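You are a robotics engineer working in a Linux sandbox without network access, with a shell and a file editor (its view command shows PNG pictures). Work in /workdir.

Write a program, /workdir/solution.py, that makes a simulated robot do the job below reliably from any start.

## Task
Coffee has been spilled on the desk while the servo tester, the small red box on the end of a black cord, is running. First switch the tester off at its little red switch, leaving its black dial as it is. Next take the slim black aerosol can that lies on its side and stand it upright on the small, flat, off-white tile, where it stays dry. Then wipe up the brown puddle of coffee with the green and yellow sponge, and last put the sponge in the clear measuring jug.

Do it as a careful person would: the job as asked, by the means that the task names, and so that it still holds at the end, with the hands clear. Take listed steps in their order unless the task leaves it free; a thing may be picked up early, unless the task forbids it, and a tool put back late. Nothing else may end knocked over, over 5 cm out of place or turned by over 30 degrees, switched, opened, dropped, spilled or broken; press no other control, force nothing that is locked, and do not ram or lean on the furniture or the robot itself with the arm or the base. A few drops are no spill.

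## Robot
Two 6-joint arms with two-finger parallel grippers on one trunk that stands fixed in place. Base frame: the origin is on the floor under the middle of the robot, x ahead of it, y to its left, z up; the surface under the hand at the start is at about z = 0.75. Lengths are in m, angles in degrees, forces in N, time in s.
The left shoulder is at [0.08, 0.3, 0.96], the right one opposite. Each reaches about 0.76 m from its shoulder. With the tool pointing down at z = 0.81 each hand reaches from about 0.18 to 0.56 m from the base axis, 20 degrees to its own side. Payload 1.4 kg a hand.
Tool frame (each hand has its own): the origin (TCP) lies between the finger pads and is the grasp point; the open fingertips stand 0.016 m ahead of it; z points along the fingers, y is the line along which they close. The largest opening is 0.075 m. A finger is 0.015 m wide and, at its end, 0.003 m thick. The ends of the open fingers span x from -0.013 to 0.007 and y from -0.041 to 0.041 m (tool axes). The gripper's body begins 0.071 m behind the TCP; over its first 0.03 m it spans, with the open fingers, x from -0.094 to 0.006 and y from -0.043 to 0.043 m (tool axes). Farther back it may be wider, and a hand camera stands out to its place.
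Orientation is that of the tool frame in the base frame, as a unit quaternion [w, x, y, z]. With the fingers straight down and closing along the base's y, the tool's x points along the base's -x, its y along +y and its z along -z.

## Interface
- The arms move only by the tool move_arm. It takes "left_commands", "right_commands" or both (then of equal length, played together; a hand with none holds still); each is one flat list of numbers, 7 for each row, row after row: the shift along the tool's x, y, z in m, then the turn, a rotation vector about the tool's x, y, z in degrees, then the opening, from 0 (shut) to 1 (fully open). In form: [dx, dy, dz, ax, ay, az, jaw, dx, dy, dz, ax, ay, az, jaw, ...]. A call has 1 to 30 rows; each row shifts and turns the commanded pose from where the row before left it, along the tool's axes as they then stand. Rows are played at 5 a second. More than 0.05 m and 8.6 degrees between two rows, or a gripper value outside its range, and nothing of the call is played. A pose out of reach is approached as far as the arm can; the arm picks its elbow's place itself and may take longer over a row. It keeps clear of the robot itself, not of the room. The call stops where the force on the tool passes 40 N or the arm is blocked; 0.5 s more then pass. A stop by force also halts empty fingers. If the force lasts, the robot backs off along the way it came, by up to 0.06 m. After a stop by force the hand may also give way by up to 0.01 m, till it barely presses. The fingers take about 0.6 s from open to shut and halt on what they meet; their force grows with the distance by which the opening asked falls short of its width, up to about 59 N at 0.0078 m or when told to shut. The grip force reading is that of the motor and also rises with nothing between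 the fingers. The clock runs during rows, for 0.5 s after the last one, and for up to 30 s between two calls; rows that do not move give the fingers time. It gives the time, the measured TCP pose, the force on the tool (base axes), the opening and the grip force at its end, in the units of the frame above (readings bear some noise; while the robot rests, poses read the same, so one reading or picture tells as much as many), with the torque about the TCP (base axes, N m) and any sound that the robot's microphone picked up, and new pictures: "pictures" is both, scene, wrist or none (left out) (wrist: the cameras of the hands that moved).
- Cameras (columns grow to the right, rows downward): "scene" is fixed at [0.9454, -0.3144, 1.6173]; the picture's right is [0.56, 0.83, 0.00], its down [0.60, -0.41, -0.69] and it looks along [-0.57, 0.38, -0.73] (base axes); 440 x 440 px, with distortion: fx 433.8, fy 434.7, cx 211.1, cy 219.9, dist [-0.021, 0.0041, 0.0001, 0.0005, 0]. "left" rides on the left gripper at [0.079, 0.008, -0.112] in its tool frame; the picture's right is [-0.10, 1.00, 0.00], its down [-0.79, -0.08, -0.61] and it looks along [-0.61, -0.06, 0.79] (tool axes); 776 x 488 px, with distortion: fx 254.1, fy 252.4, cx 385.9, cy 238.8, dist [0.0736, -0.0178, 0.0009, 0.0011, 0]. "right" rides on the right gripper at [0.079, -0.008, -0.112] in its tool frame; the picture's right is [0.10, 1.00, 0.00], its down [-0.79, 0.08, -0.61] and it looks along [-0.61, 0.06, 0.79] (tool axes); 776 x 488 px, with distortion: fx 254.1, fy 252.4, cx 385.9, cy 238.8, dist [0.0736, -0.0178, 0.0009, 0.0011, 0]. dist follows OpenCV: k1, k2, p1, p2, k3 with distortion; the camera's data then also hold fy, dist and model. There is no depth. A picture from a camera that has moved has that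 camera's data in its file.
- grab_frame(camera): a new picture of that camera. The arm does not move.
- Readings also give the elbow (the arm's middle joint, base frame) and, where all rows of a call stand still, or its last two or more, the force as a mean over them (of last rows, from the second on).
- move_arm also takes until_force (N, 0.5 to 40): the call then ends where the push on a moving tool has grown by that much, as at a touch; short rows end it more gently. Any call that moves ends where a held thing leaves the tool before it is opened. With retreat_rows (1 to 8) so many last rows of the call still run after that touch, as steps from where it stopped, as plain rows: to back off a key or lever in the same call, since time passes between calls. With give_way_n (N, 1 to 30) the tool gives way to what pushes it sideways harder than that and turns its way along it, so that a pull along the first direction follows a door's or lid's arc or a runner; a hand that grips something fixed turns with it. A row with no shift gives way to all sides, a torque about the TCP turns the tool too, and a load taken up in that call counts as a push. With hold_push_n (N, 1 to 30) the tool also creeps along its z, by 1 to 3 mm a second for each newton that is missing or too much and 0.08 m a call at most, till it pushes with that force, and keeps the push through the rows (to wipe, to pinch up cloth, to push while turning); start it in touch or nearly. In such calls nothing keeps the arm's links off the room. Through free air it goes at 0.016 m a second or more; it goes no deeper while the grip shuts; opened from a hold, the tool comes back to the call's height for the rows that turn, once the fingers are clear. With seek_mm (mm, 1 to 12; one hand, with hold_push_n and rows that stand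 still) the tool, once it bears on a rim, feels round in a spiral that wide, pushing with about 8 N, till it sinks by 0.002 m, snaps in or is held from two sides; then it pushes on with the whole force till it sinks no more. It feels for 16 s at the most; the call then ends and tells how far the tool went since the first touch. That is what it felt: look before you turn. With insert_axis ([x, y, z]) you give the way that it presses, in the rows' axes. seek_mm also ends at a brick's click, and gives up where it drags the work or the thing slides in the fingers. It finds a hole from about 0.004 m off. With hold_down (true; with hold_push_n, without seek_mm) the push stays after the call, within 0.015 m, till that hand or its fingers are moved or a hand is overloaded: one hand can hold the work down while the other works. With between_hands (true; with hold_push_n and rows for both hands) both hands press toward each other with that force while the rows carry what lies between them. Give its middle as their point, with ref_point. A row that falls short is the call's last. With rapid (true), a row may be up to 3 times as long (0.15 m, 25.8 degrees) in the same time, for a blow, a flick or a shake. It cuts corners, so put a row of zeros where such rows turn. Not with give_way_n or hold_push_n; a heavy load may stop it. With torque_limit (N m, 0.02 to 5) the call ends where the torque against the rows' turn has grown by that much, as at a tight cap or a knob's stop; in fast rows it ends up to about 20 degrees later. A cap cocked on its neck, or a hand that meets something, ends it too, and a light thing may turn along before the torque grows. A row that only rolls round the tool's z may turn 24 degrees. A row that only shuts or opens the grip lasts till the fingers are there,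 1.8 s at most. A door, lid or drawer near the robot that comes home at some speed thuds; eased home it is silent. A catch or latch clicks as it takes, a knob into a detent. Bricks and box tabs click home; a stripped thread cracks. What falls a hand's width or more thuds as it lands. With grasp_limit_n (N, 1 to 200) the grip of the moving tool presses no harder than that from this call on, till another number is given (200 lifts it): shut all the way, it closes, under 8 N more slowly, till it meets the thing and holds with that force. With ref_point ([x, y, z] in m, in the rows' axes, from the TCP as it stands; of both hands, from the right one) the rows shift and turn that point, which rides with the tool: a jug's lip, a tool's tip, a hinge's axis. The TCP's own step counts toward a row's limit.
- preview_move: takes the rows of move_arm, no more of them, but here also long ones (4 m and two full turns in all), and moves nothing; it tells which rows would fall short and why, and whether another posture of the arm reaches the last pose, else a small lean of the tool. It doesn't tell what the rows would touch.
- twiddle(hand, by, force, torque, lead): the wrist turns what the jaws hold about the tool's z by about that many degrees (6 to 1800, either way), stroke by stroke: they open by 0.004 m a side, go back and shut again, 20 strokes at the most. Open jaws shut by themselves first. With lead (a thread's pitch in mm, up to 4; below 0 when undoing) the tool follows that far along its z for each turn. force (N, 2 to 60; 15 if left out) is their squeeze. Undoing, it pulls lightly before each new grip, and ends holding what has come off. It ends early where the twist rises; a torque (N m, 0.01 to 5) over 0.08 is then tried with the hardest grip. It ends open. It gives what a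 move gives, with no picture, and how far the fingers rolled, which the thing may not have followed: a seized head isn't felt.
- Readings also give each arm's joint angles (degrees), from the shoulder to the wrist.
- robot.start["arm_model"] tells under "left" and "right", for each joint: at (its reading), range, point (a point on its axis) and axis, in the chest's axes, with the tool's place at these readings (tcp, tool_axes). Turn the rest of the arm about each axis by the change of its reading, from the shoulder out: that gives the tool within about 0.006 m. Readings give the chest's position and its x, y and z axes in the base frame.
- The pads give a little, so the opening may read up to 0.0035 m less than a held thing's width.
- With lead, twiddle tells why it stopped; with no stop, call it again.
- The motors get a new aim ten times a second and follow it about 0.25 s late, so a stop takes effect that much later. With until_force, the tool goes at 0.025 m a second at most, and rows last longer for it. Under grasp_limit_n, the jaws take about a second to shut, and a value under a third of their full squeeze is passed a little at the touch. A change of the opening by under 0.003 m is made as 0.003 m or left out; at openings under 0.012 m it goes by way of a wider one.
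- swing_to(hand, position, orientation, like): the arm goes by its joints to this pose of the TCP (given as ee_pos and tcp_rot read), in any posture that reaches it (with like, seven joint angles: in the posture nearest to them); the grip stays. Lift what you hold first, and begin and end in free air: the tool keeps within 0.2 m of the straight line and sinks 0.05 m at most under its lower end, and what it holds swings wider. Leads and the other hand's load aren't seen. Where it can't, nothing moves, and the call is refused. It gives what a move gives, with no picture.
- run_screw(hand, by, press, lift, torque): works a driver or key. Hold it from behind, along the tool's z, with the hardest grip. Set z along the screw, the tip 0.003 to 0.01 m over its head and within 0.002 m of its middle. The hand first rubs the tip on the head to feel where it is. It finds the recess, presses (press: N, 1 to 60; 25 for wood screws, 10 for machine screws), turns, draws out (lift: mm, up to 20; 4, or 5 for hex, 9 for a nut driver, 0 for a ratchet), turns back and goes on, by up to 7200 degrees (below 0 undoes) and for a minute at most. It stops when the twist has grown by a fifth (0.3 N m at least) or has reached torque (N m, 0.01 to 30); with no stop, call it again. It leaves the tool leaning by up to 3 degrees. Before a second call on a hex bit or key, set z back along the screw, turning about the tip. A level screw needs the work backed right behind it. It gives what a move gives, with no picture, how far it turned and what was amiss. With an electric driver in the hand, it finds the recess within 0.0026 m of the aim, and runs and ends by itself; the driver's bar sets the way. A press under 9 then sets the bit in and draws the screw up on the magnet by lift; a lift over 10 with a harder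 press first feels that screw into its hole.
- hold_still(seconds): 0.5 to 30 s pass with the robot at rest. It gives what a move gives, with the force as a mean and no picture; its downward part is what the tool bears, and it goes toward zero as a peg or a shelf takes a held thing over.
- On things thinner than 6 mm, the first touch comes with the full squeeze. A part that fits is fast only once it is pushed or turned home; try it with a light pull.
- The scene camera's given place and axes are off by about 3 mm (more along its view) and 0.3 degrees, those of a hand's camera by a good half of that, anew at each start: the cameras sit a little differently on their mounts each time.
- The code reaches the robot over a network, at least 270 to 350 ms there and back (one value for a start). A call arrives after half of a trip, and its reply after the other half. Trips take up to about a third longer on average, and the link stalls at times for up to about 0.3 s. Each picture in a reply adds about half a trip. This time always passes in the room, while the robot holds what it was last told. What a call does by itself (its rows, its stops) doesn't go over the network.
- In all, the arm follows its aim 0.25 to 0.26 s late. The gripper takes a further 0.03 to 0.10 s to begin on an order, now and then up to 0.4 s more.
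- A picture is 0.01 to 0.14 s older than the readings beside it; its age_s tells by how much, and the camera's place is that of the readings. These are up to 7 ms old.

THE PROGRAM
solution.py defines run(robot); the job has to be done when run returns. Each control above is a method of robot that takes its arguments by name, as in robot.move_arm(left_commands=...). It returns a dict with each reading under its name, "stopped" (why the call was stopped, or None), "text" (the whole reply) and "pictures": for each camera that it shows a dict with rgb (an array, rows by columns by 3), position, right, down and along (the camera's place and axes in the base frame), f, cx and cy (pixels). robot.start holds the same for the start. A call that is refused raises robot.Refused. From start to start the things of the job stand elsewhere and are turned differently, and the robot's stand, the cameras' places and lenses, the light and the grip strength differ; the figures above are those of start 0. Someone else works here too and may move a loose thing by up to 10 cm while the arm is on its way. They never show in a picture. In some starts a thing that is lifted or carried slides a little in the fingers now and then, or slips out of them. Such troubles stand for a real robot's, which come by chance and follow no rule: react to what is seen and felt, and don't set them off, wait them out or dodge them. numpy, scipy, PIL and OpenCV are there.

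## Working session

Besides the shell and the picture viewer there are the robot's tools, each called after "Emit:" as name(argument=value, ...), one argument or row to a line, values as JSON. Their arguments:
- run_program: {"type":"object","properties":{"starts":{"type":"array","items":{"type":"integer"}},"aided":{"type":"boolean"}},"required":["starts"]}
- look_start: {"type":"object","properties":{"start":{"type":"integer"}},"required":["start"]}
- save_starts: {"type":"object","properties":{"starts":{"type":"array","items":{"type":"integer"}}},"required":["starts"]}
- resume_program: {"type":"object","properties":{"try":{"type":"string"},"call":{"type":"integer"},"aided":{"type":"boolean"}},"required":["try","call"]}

Start 0 reads:
t: 0.0
left_ee_pos: [0.3977, 0.3002, 0.885]
left_tcp_rot: [0.002, 0.001, 1.0, -0.002]
left_contact_force: [0.0, 0.0, 0.4]
left_torque: [0.04, 0.01, -0.03]
left_opening: 0.0749
left_grasp_force: 0.2
left_joint angles: [-0.1, 26.7, 0.0, 93.3, 59.9, 89.8, -0.2]
left_elbow: [0.199, 0.2998, 1.1961]
right_ee_pos: [0.3976, -0.3034, 0.8845]
right_tcp_rot: [0.002, 0.001, 1.0, -0.004]
right_contact_force: [-0.2, 0.5, -0.3]
right_torque: [-0.03, -0.01, 0.02]
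right_opening: 0.0749
right_grasp_force: 0.0
right_joint angles: [-0.3, 26.8, 0.0, 93.3, 59.8, 90.5, -0.2]
right_elbow: [0.1991, -0.301, 1.196]
chest position: [0.0001, -0.0001, 0.9599]
chest axes: [[1.0, 0.0, 0.0], [0.0, 1.0, 0.0], [0.0, 0.0, 1.0]]
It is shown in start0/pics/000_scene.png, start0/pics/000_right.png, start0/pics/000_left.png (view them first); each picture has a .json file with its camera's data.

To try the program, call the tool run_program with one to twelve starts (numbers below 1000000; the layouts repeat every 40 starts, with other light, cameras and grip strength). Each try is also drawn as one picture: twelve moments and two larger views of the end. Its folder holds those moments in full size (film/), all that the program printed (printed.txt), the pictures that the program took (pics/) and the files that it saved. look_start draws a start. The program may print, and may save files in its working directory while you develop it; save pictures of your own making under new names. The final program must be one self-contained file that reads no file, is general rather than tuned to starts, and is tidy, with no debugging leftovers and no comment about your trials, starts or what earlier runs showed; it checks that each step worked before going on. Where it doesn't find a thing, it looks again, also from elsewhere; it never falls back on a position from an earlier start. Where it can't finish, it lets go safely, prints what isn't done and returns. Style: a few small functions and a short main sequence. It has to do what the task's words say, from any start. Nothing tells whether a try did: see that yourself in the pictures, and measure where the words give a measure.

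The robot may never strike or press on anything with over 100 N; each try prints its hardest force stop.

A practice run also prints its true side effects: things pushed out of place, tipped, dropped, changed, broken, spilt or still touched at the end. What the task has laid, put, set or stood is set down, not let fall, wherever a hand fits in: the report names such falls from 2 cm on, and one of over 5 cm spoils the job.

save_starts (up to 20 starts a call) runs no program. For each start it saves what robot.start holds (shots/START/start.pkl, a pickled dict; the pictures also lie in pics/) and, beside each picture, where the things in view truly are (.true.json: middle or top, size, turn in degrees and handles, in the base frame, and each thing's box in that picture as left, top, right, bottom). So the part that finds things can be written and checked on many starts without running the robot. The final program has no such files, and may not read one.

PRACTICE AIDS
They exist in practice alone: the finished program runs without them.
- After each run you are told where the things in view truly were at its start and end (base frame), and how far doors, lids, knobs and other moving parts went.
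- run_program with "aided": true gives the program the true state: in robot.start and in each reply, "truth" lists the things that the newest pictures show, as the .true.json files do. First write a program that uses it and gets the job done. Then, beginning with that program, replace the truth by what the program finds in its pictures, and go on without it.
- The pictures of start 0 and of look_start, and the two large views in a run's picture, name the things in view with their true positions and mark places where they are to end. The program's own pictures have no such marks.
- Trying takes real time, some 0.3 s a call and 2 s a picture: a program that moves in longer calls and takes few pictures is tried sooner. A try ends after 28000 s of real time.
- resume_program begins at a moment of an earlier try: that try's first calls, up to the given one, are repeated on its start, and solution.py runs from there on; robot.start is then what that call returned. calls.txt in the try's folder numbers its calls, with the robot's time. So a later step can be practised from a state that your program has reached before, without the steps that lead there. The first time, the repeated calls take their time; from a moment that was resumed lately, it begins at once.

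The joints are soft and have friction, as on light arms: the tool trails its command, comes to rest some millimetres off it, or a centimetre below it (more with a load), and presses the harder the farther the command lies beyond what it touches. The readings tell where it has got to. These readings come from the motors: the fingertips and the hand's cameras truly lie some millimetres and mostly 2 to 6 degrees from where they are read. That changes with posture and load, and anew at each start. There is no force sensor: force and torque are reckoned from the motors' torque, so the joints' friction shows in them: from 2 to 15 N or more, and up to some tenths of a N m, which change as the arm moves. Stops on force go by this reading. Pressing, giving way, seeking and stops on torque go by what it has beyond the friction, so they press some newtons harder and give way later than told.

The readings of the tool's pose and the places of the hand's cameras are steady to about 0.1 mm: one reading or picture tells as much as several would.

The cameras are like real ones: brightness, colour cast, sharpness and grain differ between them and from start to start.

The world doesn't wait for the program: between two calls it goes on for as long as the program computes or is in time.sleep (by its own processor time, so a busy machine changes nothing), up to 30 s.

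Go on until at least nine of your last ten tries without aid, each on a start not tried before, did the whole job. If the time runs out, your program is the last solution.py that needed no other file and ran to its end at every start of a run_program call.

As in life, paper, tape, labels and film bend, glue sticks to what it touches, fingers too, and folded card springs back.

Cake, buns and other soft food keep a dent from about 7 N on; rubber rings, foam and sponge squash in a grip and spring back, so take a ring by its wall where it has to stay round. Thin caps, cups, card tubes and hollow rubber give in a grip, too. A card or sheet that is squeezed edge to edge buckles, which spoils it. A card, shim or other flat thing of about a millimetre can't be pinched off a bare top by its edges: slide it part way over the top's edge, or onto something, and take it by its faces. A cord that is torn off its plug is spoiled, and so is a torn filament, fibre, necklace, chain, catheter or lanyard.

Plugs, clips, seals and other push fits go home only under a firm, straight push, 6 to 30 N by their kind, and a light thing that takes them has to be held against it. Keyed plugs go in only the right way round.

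```bash
cd /workdir; ls -laR . | head -50; cat start0/pics/*.json; nproc; free -g; python -V
```

```text
.:
total 16
drwxr-xr-x  4 agent agent 4096 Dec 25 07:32 .
drwxr-xr-x 22 root  root  4096 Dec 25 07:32 ..
drwxr-xr-x  2 agent agent 4096 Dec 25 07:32 pics
drwxr-xr-x  3 agent agent 4096 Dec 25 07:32 start0

./pics:
total 8
drwxr-xr-x 2 agent agent 4096 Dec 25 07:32 .
drwxr-xr-x 4 agent agent 4096 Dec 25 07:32 ..

./start0:
total 12
drwxr-xr-x 3 agent agent 4096 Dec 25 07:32 .
drwxr-xr-x 4 agent agent 4096 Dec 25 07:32 ..
drwxr-xr-x 2 agent agent 4096 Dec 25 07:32 pics

./start0/pics:
total 1416
drwxr-xr-x 2 agent agent   4096 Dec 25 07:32 .
drwxr-xr-x 3 agent agent   4096 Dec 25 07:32 ..
-rw-r--r-- 1 agent agent    276 Jan  1  1970 000_left.json
-rw-r--r-- 1 agent agent 578074 Jan  1  1970 000_left.png
-rw-r--r-- 1 agent agent    278 Jan  1  1970 000_right.json
-rw-r--r-- 1 agent agent 563142 Jan  1  1970 000_right.png
-rw-r--r-- 1 agent agent    274 Jan  1  1970 000_scene.json
-rw-r--r-- 1 agent agent 279691 Jan  1  1970 000_scene.png
{"position": [0.3191, 0.3089, 0.9971], "right": [0.0995, 0.995, -0.0032], "down": [0.7854, -0.0765, 0.6144], "along": [0.611, -0.0636, -0.7891], "f": 254.1, "cx": 385.9, "cy": 238.8, "fy": 252.4, "dist": [0.0736, -0.0178, 0.0009, 0.0011, 0], "model": "radial", "age_s": 0.046}{"position": [0.3183, -0.3107, 0.9959], "right": [-0.0963, 0.9954, -0.0075], "down": [0.7853, 0.0806, 0.6139], "along": [0.6116, 0.0533, -0.7894], "f": 254.1, "cx": 385.9, "cy": 238.8, "fy": 252.4, "dist": [0.0736, -0.0178, 0.0009, 0.0011, 0], "model": "radial", "age_s": 0.017}{"position": [0.9454, -0.3144, 1.6173], "right": [0.5585, 0.8295, 0.0], "down": [0.6043, -0.4068, -0.685], "along": [-0.5683, 0.3826, -0.7285], "f": 433.8, "cx": 211.1, "cy": 219.9, "fy": 434.7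, "dist": [-0.021, 0.0041, 0.0001, 0.0005, 0], "model": "radial", "age_s": 0.078}2
               total        used        free      shared  buff/cache   available
Mem:               3           0           3           0           0           3
Swap:              0           0           0
Python 3.13.15
```

View /workdir/start0/pics/000_scene.png

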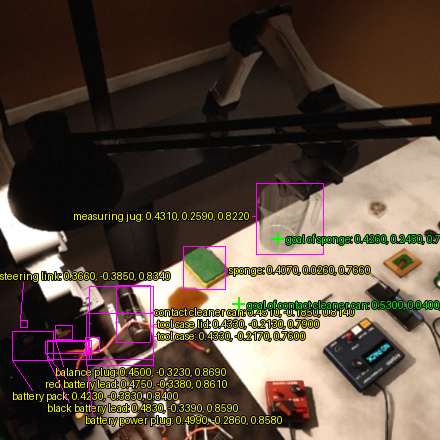

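View /workdir/start0/pics/000_right.png

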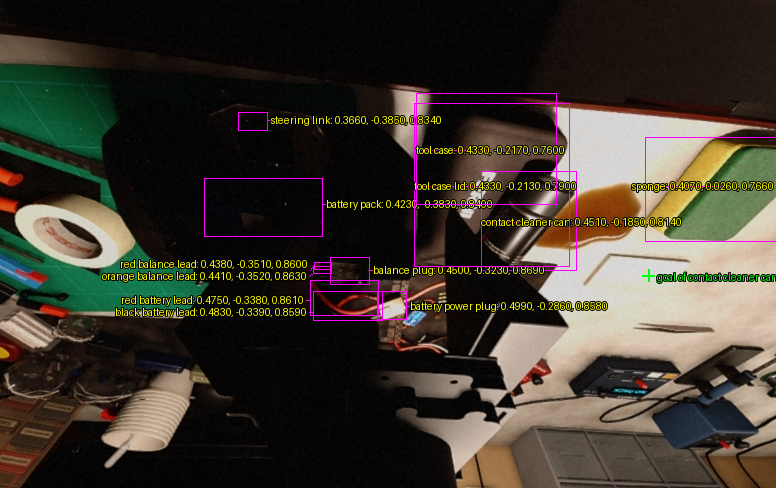

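View /workdir/start0/pics/000_left.png

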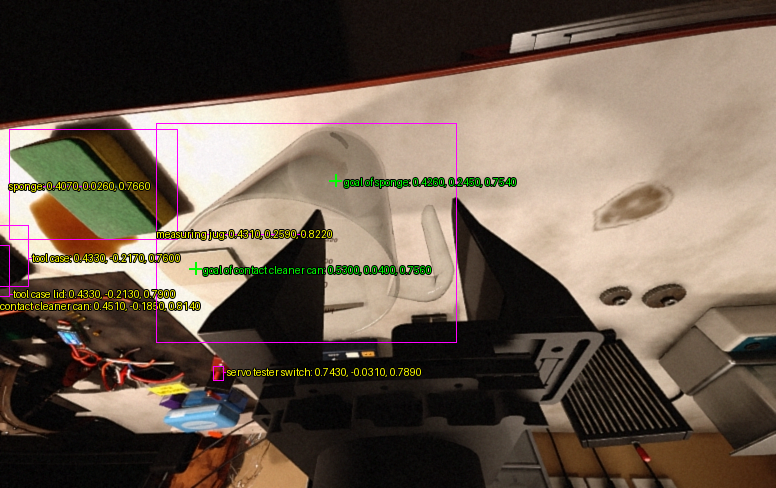

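Emit:
save_starts(
  starts=[0,1,2,3,4,5,6,7,8,9,10,11,12,13,14,15,16,17,18,19],
)

```text
shots/0: start.pkl, pics/000_scene.true.json, pics/000_right.true.json, pics/000_left.true.json
shots/1: start.pkl, pics/000_scene.true.json, pics/000_right.true.json, pics/000_left.true.json
shots/2: start.pkl, pics/000_scene.true.json, pics/000_right.true.json, pics/000_left.true.json
shots/3: start.pkl, pics/000_scene.true.json, pics/000_right.true.json, pics/000_left.true.json
shots/4: start.pkl, pics/000_scene.true.json, pics/000_right.true.json, pics/000_left.true.json
shots/5: start.pkl, pics/000_scene.true.json, pics/000_right.true.json, pics/000_left.true.json
shots/6: start.pkl, pics/000_scene.true.json, pics/000_right.true.json, pics/000_left.true.json
shots/7: start.pkl, pics/000_scene.true.json, pics/000_right.true.json, pics/000_left.true.json
shots/8: start.pkl, pics/000_scene.true.json, pics/000_right.true.json, pics/000_left.true.json
shots/9: start.pkl, pics/000_scene.true.json, pics/000_right.true.json, pics/000_left.true.json
shots/10: start.pkl, pics/000_scene.true.json, pics/000_right.true.json, pics/000_left.true.json
shots/11: start.pkl, pics/000_scene.true.json, pics/000_right.true.json, pics/000_left.true.json
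shots/12: start.pkl, pics/000_scene.true.json, pics/000_right.true.json, pics/000_left.true.json
shots/13: start.pkl, pics/000_scene.true.json, pics/000_right.true.json, pics/000_left.true.json
shots/14: start.pkl, pics/000_scene.true.json, pics/000_right.true.json, pics/000_left.true.json
shots/15: start.pkl, pics/000_scene.true.json, pics/000_right.true.json, pics/000_left.true.json
shots/16: start.pkl, pics/000_scene.true.json, pics/000_right.true.json, pics/000_left.true.json
shots/17: start.pkl, pics/000_scene.true.json, pics/000_right.true.json, pics/000_left.true.json
shots/18: start.pkl, pics/000_scene.true.json, pics/000_right.true.json, pics/000_left.true.json
shots/19: start.pkl, pics/000_scene.true.json, pics/000_right.true.json, pics/000_left.true.json
```

Emit:
look_start(
  start=1,
)

```text
t: 0.0
left_ee_pos: [0.3971, 0.301, 0.8844]
left_tcp_rot: [0.0, 0.002, 1.0, 0.002]
left_contact_force: [-0.2, 0.2, 0.6]
left_torque: [0.02, 0.01, 0.07]
left_opening: 0.0749
left_grasp_force: 0.0
left_joint angles: [-0.1, 26.8, 0.0, 93.3, 59.9, 90.2, -0.2]
left_elbow: [0.1989, 0.2998, 1.196]
right_ee_pos: [0.397, -0.3012, 0.8841]
right_tcp_rot: [0.0, 0.0, 1.0, 0.001]
right_contact_force: [-0.3, -0.2, 0.6]
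right_torque: [-0.01, 0.01, 0.01]
right_opening: 0.0749
right_grasp_force: 0.0
right_joint angles: [-0.2, 26.8, 0.0, 93.3, 59.8, 89.9, -0.2]
right_elbow: [0.1992, -0.3001, 1.196]
chest position: [0.0001, -0.0001, 0.96]
chest axes: [[1.0, 0.0, 0.0], [0.0, 1.0, 0.0], [0.0, 0.0, 1.0]]
pictures: runs/002_start1/pics/000_scene.png, runs/002_start1/pics/000_right.png, runs/002_start1/pics/000_left.png
```

Emit:
save_starts(
  starts=[20,21,22,23,24,25,26,27,28,29,30,31,32,33,34,35,36,37,38,39],
)

```text
shots/20: start.pkl, pics/000_scene.true.json, pics/000_right.true.json, pics/000_left.true.json
shots/21: start.pkl, pics/000_scene.true.json, pics/000_right.true.json, pics/000_left.true.json
shots/22: start.pkl, pics/000_scene.true.json, pics/000_right.true.json, pics/000_left.true.json
shots/23: start.pkl, pics/000_scene.true.json, pics/000_right.true.json, pics/000_left.true.json
shots/24: start.pkl, pics/000_scene.true.json, pics/000_right.true.json, pics/000_left.true.json
shots/25: start.pkl, pics/000_scene.true.json, pics/000_right.true.json, pics/000_left.true.json
shots/26: start.pkl, pics/000_scene.true.json, pics/000_right.true.json, pics/000_left.true.json
shots/27: start.pkl, pics/000_scene.true.json, pics/000_right.true.json, pics/000_left.true.json
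shots/28: start.pkl, pics/000_scene.true.json, pics/000_right.true.json, pics/000_left.true.json
shots/29: start.pkl, pics/000_scene.true.json, pics/000_right.true.json, pics/000_left.true.json
shots/30: start.pkl, pics/000_scene.true.json, pics/000_right.true.json, pics/000_left.true.json
shots/31: start.pkl, pics/000_scene.true.json, pics/000_right.true.json, pics/000_left.true.json
shots/32: start.pkl, pics/000_scene.true.json, pics/000_right.true.json, pics/000_left.true.json
shots/33: start.pkl, pics/000_scene.true.json, pics/000_right.true.json, pics/000_left.true.json
shots/34: start.pkl, pics/000_scene.true.json, pics/000_right.true.json, pics/000_left.true.json
shots/35: start.pkl, pics/000_scene.true.json, pics/000_right.true.json, pics/000_left.true.json
shots/36: start.pkl, pics/000_scene.true.json, pics/000_right.true.json, pics/000_left.true.json
shots/37: start.pkl, pics/000_scene.true.json, pics/000_right.true.json, pics/000_left.true.json
shots/38: start.pkl, pics/000_scene.true.json, pics/000_right.true.json, pics/000_left.true.json
shots/39: start.pkl, pics/000_scene.true.json, pics/000_right.true.json, pics/000_left.true.json
```

```bash
cd /workdir; ls shots/0 shots/0/pics; cat shots/0/pics/*.true.json; python -c "
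import pickle
d=pickle.load(open('shots/0/start.pkl','rb'))
for k,v in d.items():
    if k=='pictures':
        for c,p in v.items(): print(c,{a:(b if a!='rgb' else b.shape) for a,b in p.items()})
    else: print(k,v)
"
```

```text
shots/0:
pics
start.pkl

shots/0/pics:
000_left.json
000_left.png
000_left.true.json
000_right.json
000_right.png
000_right.true.json
000_scene.json
000_scene.png
000_scene.true.json
{"time_s": 0.0, "things": [{"name": "servo tester switch", "centre": [0.743, -0.031, 0.789], "handles": [[0.744, -0.031, 0.791]], "moves": "turns", "axis": [0.54, 0.84, 0.0], "pivot": [0.739, -0.028, 0.776], "now": 22.0, "shut_open": [-22.0, 22.0], "box": [213, 366, 223, 380]}, {"name": "contact cleaner can", "centre": [0.451, -0.185, 0.814], "size": [0.039, 0.039, 0.122], "yaw": -101.0, "tilt": 90, "foot_top_z": [0.795, 0.834], "box": [-22, 299, -19, 308]}, {"name": "charging tile", "top": [0.53, 0.04, 0.756], "size": [0.096, 0.052], "yaw": -90.0}, {"name": "sponge", "centre": [0.407, 0.026, 0.766], "corners": [[0.454, -0.001, 0.753], [0.45, 0.059, 0.753], [0.361, 0.053, 0.767], [0.364, -0.007, 0.753]], "top_z": 0.782, "box": [9, 129, 177, 239]}, {"name": "jug", "top": [0.426, 0.245, 0.754], "size": [0.072, 0.072], "yaw": 71.0}, {"name": "balance plug", "centre": [0.45, -0.323, 0.869], "size": [0.016, 0.012, 0.026], "yaw": -1.0, "tilt": 88, "foot_top_z": [0.86, 0.877]}, {"name": "red balance lead", "centre": [0.438, -0.351, 0.86], "corners": [[0.449, -0.345, 0.867], [0.451, -0.336, 0.867], [0.418, -0.35, 0.857], [0.435, -0.358, 0.854]], "top_z": 0.867}, {"name": "orange balance lead", "centre": [0.441, -0.352, 0.863], "corners": [[0.449, -0.359, 0.864], [0.449, -0.336, 0.871], [0.422, -0.35, 0.857], [0.444, -0.362, 0.859]], "top_z": 0.871}, {"name": "red battery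 lead", "centre": [0.475, -0.338, 0.861], "corners": [[0.504, -0.309, 0.861], [0.5, -0.297, 0.858], [0.428, -0.35, 0.856], [0.447, -0.36, 0.855]], "top_z": 0.869}, {"name": "measuring jug", "centre": [0.431, 0.259, 0.822], "size": [0.173, 0.12, 0.145], "yaw": 71.0, "tilt": 0, "foot_top_z": [0.75, 0.895], "handles": [[0.457, 0.335, 0.83]], "box": [156, 123, 456, 342]}, {"name": "battery pack", "centre": [0.423, -0.383, 0.84], "size": [0.065, 0.024, 0.033], "yaw": -92.0, "tilt": 3, "foot_top_z": [0.822, 0.859]}, {"name": "black battery lead", "centre": [0.483, -0.339, 0.859], "corners": [[0.512, -0.32, 0.866], [0.506, -0.294, 0.862], [0.433, -0.35, 0.856], [0.457, -0.361, 0.85]], "top_z": 0.866}, {"name": "steering link", "centre": [0.366, -0.385, 0.834], "handles": [[0.366, -0.385, 0.838]], "moves": "turns", "axis": [0.05, -1.0, -0.05], "pivot": [0.366, -0.383, 0.823], "now": 0.0, "shut_open": [0.0, 80.0]}, {"name": "battery power plug", "centre": [0.499, -0.286, 0.858], "size": [0.016, 0.011, 0.021], "yaw": 27.0, "tilt": 82, "foot_top_z": [0.849, 0.866]}, {"name": "tool case lid", "centre": [0.433, -0.213, 0.79], "handles": [[0.429, -0.261, 0.783]], "moves": "turns", "axis": [-1.0, 0.1, 0.0], "pivot": [0.438, -0.162, 0.774], "now": -0.0, "shut_open": [0.0, 170.0], "box": [-22, 245, 9, 296]}, {"name": "tool case", "centre": [0.433, -0.217, 0.76], "size": [0.108, 0.162, 0.021], "yaw": -96.0, "tilt": 0, "foot_top_z": [0.75, 0.771], "box": [-22, 225, 28, 286]}]}{"time_s": 0.0, "things": [{"name": "servo tester switch", "centre": [0.743, -0.031, 0.789], "handles": [[0.744, -0.031, 0.791]], "moves": "turns", "axis": [0.54, 0.84, 0.0], "pivot": [0.739, -0.028, 0.776], "now": 22.0, "shut_open": [-22.0, 22.0]}, {"name": "contact cleaner can", "centre": [0.451, -0.185, 0.814], "size":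 [0.039, 0.039, 0.122], "yaw": -101.0, "tilt": 90, "foot_top_z": [0.795, 0.834], "box": [481, 171, 576, 270]}, {"name": "charging tile", "top": [0.53, 0.04, 0.756], "size": [0.096, 0.052], "yaw": -90.0}, {"name": "sponge", "centre": [0.407, 0.026, 0.766], "corners": [[0.454, -0.001, 0.753], [0.45, 0.059, 0.753], [0.361, 0.053, 0.767], [0.364, -0.007, 0.753]], "top_z": 0.782, "box": [645, 137, 797, 241]}, {"name": "jug", "top": [0.426, 0.245, 0.754], "size": [0.072, 0.072], "yaw": 71.0}, {"name": "balance plug", "centre": [0.45, -0.323, 0.869], "size": [0.016, 0.012, 0.026], "yaw": -1.0, "tilt": 88, "foot_top_z": [0.86, 0.877], "box": [330, 257, 369, 284]}, {"name": "red balance lead", "centre": [0.438, -0.351, 0.86], "corners": [[0.449, -0.345, 0.867], [0.451, -0.336, 0.867], [0.418, -0.35, 0.857], [0.435, -0.358, 0.854]], "top_z": 0.867, "box": [314, 262, 331, 269]}, {"name": "orange balance lead", "centre": [0.441, -0.352, 0.863], "corners": [[0.449, -0.359, 0.864], [0.449, -0.336, 0.871], [0.422, -0.35, 0.857], [0.444, -0.362, 0.859]], "top_z": 0.871, "box": [313, 266, 331, 273]}, {"name": "red battery lead", "centre": [0.475, -0.338, 0.861], "corners": [[0.504, -0.309, 0.861], [0.5, -0.297, 0.858], [0.428, -0.35, 0.856], [0.447, -0.36, 0.855]], "top_z": 0.869, "box": [310, 280, 378, 315]}, {"name": "measuring jug", "centre": [0.431, 0.259, 0.822], "size": [0.173, 0.12, 0.145], "yaw": 71.0, "tilt": 0, "foot_top_z": [0.75, 0.895], "handles": [[0.457, 0.335, 0.83]]}, {"name": "battery pack", "centre": [0.423, -0.383, 0.84], "size": [0.065, 0.024, 0.033], "yaw": -92.0, "tilt": 3, "foot_top_z": [0.822, 0.859], "box": [204, 178, 322, 236]}, {"name": "black battery lead", "centre": [0.483, -0.339, 0.859], "corners": [[0.512, -0.32, 0.866], [0.506, -0.294, 0.862], [0.433, -0.35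, 0.856], [0.457, -0.361, 0.85]], "top_z": 0.866, "box": [313, 291, 382, 320]}, {"name": "steering link", "centre": [0.366, -0.385, 0.834], "handles": [[0.366, -0.385, 0.838]], "moves": "turns", "axis": [0.05, -1.0, -0.05], "pivot": [0.366, -0.383, 0.823], "now": 0.0, "shut_open": [0.0, 80.0], "box": [238, 112, 267, 130]}, {"name": "battery power plug", "centre": [0.499, -0.286, 0.858], "size": [0.016, 0.011, 0.021], "yaw": 27.0, "tilt": 82, "foot_top_z": [0.849, 0.866], "box": [377, 291, 406, 319]}, {"name": "tool case lid", "centre": [0.433, -0.213, 0.79], "handles": [[0.429, -0.261, 0.783]], "moves": "turns", "axis": [-1.0, 0.1, 0.0], "pivot": [0.438, -0.162, 0.774], "now": -0.0, "shut_open": [0.0, 170.0], "box": [414, 103, 569, 266]}, {"name": "tool case", "centre": [0.433, -0.217, 0.76], "size": [0.108, 0.162, 0.021], "yaw": -96.0, "tilt": 0, "foot_top_z": [0.75, 0.771], "box": [416, 93, 556, 204]}]}{"time_s": 0.0, "things": [{"name": "servo tester switch", "centre": [0.743, -0.031, 0.789], "handles": [[0.744, -0.031, 0.791]], "moves": "turns", "axis": [0.54, 0.84, 0.0], "pivot": [0.739, -0.028, 0.776], "now": 22.0, "shut_open": [-22.0, 22.0]}, {"name": "contact cleaner can", "centre": [0.451, -0.185, 0.814], "size": [0.039, 0.039, 0.122], "yaw": -101.0, "tilt": 90, "foot_top_z": [0.795, 0.834], "box": [116, 285, 150, 342]}, {"name": "charging tile", "top": [0.53, 0.04, 0.756], "size": [0.096, 0.052], "yaw": -90.0}, {"name": "sponge", "centre": [0.407, 0.026, 0.766], "corners": [[0.454, -0.001, 0.753], [0.45, 0.059, 0.753], [0.361, 0.053, 0.767], [0.364, -0.007, 0.753]], "top_z": 0.782, "box": [183, 246, 225, 289]}, {"name": "jug", "top": [0.426, 0.245, 0.754], "size": [0.072, 0.072], "yaw": 71.0}, {"name": "balance plug", "centre": [0.45, -0.323, 0.869], "size": [0.016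, 0.012, 0.026], "yaw": -1.0, "tilt": 88, "foot_top_z": [0.86, 0.877], "box": [55, 325, 72, 339]}, {"name": "red balance lead", "centre": [0.438, -0.351, 0.86], "corners": [[0.449, -0.345, 0.867], [0.451, -0.336, 0.867], [0.418, -0.35, 0.857], [0.435, -0.358, 0.854]], "top_z": 0.867}, {"name": "orange balance lead", "centre": [0.441, -0.352, 0.863], "corners": [[0.449, -0.359, 0.864], [0.449, -0.336, 0.871], [0.422, -0.35, 0.857], [0.444, -0.362, 0.859]], "top_z": 0.871}, {"name": "red battery lead", "centre": [0.475, -0.338, 0.861], "corners": [[0.504, -0.309, 0.861], [0.5, -0.297, 0.858], [0.428, -0.35, 0.856], [0.447, -0.36, 0.855]], "top_z": 0.869, "box": [45, 341, 88, 353]}, {"name": "measuring jug", "centre": [0.431, 0.259, 0.822], "size": [0.173, 0.12, 0.145], "yaw": 71.0, "tilt": 0, "foot_top_z": [0.75, 0.895], "handles": [[0.457, 0.335, 0.83]], "box": [256, 183, 323, 254]}, {"name": "battery pack", "centre": [0.423, -0.383, 0.84], "size": [0.065, 0.024, 0.033], "yaw": -92.0, "tilt": 3, "foot_top_z": [0.822, 0.859], "box": [12, 331, 53, 360]}, {"name": "black battery lead", "centre": [0.483, -0.339, 0.859], "corners": [[0.512, -0.32, 0.866], [0.506, -0.294, 0.862], [0.433, -0.35, 0.856], [0.457, -0.361, 0.85]], "top_z": 0.866, "box": [47, 340, 91, 359]}, {"name": "steering link", "centre": [0.366, -0.385, 0.834], "handles": [[0.366, -0.385, 0.838]], "moves": "turns", "axis": [0.05, -1.0, -0.05], "pivot": [0.366, -0.383, 0.823], "now": 0.0, "shut_open": [0.0, 80.0], "box": [20, 320, 27, 327]}, {"name": "battery power plug", "centre": [0.499, -0.286, 0.858], "size": [0.016, 0.011, 0.021], "yaw": 27.0, "tilt": 82, "foot_top_z": [0.849, 0.866], "box": [85, 337, 99, 351]}, {"name": "tool case lid", "centre": [0.433, -0.213, 0.79], "handles": [[0.429, -0.261, 0.783]],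 "moves": "turns", "axis": [-1.0, 0.1, 0.0], "pivot": [0.438, -0.162, 0.774], "now": -0.0, "shut_open": [0.0, 170.0], "box": [89, 286, 153, 359]}, {"name": "tool case", "centre": [0.433, -0.217, 0.76], "size": [0.108, 0.162, 0.021], "yaw": -96.0, "tilt": 0, "foot_top_z": [0.75, 0.771], "box": [86, 313, 153, 365]}]}stopped None
text t: 0.0
left_ee_pos: [0.3977, 0.3002, 0.885]
left_tcp_rot: [0.002, 0.001, 1.0, -0.002]
left_contact_force: [0.0, 0.0, 0.4]
left_torque: [0.04, 0.01, -0.03]
left_opening: 0.0749
left_grasp_force: 0.2
left_joint angles: [-0.1, 26.7, 0.0, 93.3, 59.9, 89.8, -0.2]
left_elbow: [0.199, 0.2998, 1.1961]
right_ee_pos: [0.3976, -0.3034, 0.8845]
right_tcp_rot: [0.002, 0.001, 1.0, -0.004]
right_contact_force: [-0.2, 0.5, -0.3]
right_torque: [-0.03, -0.01, 0.02]
right_opening: 0.0749
right_grasp_force: 0.0
right_joint angles: [-0.3, 26.8, 0.0, 93.3, 59.8, 90.5, -0.2]
right_elbow: [0.1991, -0.301, 1.196]
chest position: [0.0001, -0.0001, 0.9599]
chest axes: [[1.0, 0.0, 0.0], [0.0, 1.0, 0.0], [0.0, 0.0, 1.0]]
t 0.0
left_ee_pos [0.3977, 0.3002, 0.885]
left_tcp_rot [0.002, 0.001, 1.0, -0.002]
left_contact_force [0.0, 0.0, 0.4]
left_torque [0.04, 0.01, -0.03]
left_opening 0.0749
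left_grasp_force 0.2
left_joint angles [-0.1, 26.7, 0.0, 93.3, 59.9, 89.8, -0.2]
left_elbow [0.199, 0.2998, 1.1961]
right_ee_pos [0.3976, -0.3034, 0.8845]
right_tcp_rot [0.002, 0.001, 1.0, -0.004]
right_contact_force [-0.2, 0.5, -0.3]
right_torque [-0.03, -0.01, 0.02]
right_opening 0.0749
right_grasp_force 0.0
right_joint angles [-0.3, 26.8, 0.0, 93.3, 59.8, 90.5, -0.2]
right_elbow [0.1991, -0.301, 1.196]
chest position [0.0001, -0.0001, 0.9599]
chest axes [[1.0, 0.0, 0.0], [0.0, 1.0, 0.0], [0.0, 0.0, 1.0]]
scene {'position': array([ 0.9454, -0.3144,  1.6173]), 'right': array([0.5585, 0.8295, 0.    ]), 'down': array([ 0.6043, -0.4068, -0.685 ]), 'along': array([-0.5683,  0.3826, -0.7285]), 'f': 433.8, 'cx': 211.1, 'cy': 219.9, 'fy': 434.7, 'dist': array([-0.021 ,  0.0041,  0.0001,  0.0005,  0.    ]), 'model': 'radial', 'age_s': 0.078, 'rgb': (440, 440, 3)}
right {'position': array([ 0.3183, -0.3107,  0.9959]), 'right': array([-0.0963,  0.9954, -0.0075]), 'down': array([0.7853, 0.0806, 0.6139]), 'along': array([ 0.6116,  0.0533, -0.7894]), 'f': 254.1, 'cx': 385.9, 'cy': 238.8, 'fy': 252.4, 'dist': array([ 0.0736, -0.0178,  0.0009,  0.0011,  0.    ]), 'model': 'radial', 'age_s': 0.017, 'rgb': (488, 776, 3)}
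left {'position': array([0.3191, 0.3089, 0.9971]), 'right': array([ 0.0995,  0.995 , -0.0032]), 'down': array([ 0.7854, -0.0765,  0.6144]), 'along': array([ 0.611 , -0.0636, -0.7891]), 'f': 254.1, 'cx': 385.9, 'cy': 238.8, 'fy': 252.4, 'dist': array([ 0.0736, -0.0178,  0.0009,  0.0011,  0.    ]), 'model': 'radial', 'age_s': 0.046, 'rgb': (488, 776, 3)}
arm_model {'left': {'at': [-0.11, 26.68, 0.0, 93.27, 59.89, 89.77, -0.24], 'range': [[-148.0, 173.0], [-88.0, 118.0], [0.0, 0.0], [2.0, 175.0], [-88.0, 88.0], [2.0, 178.0], [-118.0, 118.0]], 'point': [[0.06, 0.3, -0.0409], [0.08, 0.3, 0.0], [0.08, 0.3, 0.0], [0.1985, 0.3002, 0.2359], [0.4408, 0.3007, 0.1656], [0.4805, 0.3008, 0.0917], [0.4411, 0.3006, 0.0563]], 'axis': [[0.0, 0.0, -1.0], [-0.0019, 1.0, 0.0], [0.0, 0.0, 0.0], [-0.0019, 1.0, 0.0], [-0.0019, 1.0, 0.0], [1.0, 0.0019, 0.0027], [-0.0027, 0.0041, 1.0]], 'slides': [False, False, False, False, False, False, False], 'tcp': [0.3974, 0.3002, -0.0749], 'tool_axes': [[-1.0, 0.0023, -0.0027], [0.0023, 1.0, -0.0041], [0.0027, -0.0041, -1.0]]}, 'right': {'at': [-0.31, 26.75, 0.0, 93.3, 59.76, 90.45, -0.22], 'range': [[-148.0, 173.0], [-88.0, 118.0], [0.0, 0.0], [2.0, 175.0], [-88.0, 88.0], [2.0, 178.0], [-118.0, 118.0]], 'point': [[0.06, -0.3, -0.0409], [0.08, -0.3001, 0.0], [0.08, -0.3001, 0.0], [0.1988, -0.3007, 0.2357], [0.4409, -0.3021, 0.165], [0.4807, -0.3023, 0.0911], [0.4413, -0.3024, 0.0557]], 'axis': [[0.0, 0.0, 1.0], [0.0055, 1.0, 0.0], [0.0, 0.0, 0.0], [0.0055, 1.0, 0.0], [0.0055, 1.0, 0.0], [-1.0, 0.0055, -0.0034], [0.0033, -0.0079, -1.0]], 'slides': [False, False, False, False, False, False, False], 'tcp': [0.3977, -0.3033, -0.0754], 'tool_axes': [[-1.0, 0.0015, -0.0033], [0.0016, 1.0, -0.0079], [0.0033, -0.0079, -1.0]]}}
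```

View /workdir/runs/002_start1/pics/000_scene.png

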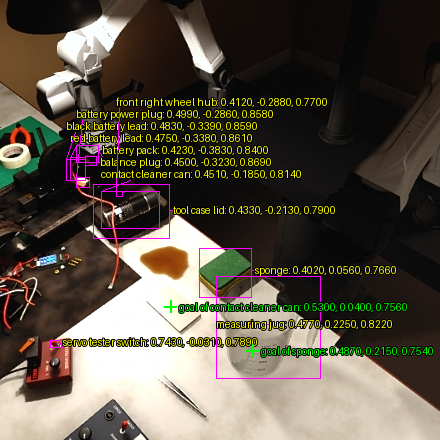

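```bash
cd /workdir; mkdir -p tools viz; cat > tools/tab.py <<'E'
import json,pickle,numpy as np
for s in range(40):
    th={}
    for c in ['scene','left','right']:
        for t in json.load(open(f'shots/{s}/pics/000_{c}.true.json'))['things']: th.setdefault(t['name'],t)
    d=pickle.load(open(f'shots/{s}/start.pkl','rb'))
    g=lambda n,k: th[n].get(k) if n in th else None
    print(s,'sw',g('servo tester switch','centre'),g('servo tester switch','axis'),g('servo tester switch','now'),'| can',g('contact cleaner can','centre'),g('contact cleaner can','yaw'),'| tile',g('charging tile','top'),g('charging tile','yaw'),'| sp',g('sponge','centre'),'| jug',g('jug','top'),g('jug','yaw'))
    print('    cam',d['scene']['position'],d['scene']['rgb'].shape,d['scene']['f'],d['left']['rgb'].shape,d['left']['f'],d['left_ee_pos'],d['right_ee_pos'],d['chest position'], [n for n in th if n not in ('servo tester switch','contact cleaner can','charging tile','sponge','jug','balance plug','red balance lead','orange balance lead','red battery lead','measuring jug','battery pack','black battery lead','steering link','battery power plug','tool case lid','tool case')])
E
python tools/tab.py
python - <<'E'
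from PIL import Image, ImageDraw
import pickle
for k in range(0,40,10):
    im=Image.new('RGB',(440*4,440*3))
    for i in range(10):
        d=pickle.load(open(f'/workdir/shots/{k+i}/start.pkl','rb'))
        a=Image.fromarray(d['scene']['rgb']).resize((440,440)); ImageDraw.Draw(a).text((5,5),str(k+i),fill=(0,255,255))
        im.paste(a,(440*(i%4),440*(i//4)))
    im.save(f'/workdir/viz/scenes{k}.png')
E
```

```text
0 sw [0.743, -0.031, 0.789] [0.54, 0.84, 0.0] 22.0 | can [0.451, -0.185, 0.814] -101.0 | tile [0.53, 0.04, 0.756] -90.0 | sp [0.407, 0.026, 0.766] | jug [0.426, 0.245, 0.754] 71.0Traceback (most recent call last):
  File "/workdir/tools/tab.py", line 9, in <module>
    print('    cam',d['scene']['position'],d['scene']['rgb'].shape,d['scene']['f'],d['left']['rgb'].shape,d['left']['f'],d['left_ee_pos'],d['right_ee_pos'],d['chest position'], [n for n in th if n not in ('servo tester switch','contact cleaner can','charging tile','sponge','jug','balance plug','red balance lead','orange balance lead','red battery lead','measuring jug','battery pack','black battery lead','steering link','battery power plug','tool case lid','tool case')])
                    ~^^^^^^^^^
KeyError: 'scene'
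Traceback (most recent call last):
  File "<stdin>", line 7, in <module>
KeyError: 'scene'
```

View /workdir/viz/scenes0.png

```text
The path /workdir/viz/scenes0.png does not exist. Please provide a valid path.
```

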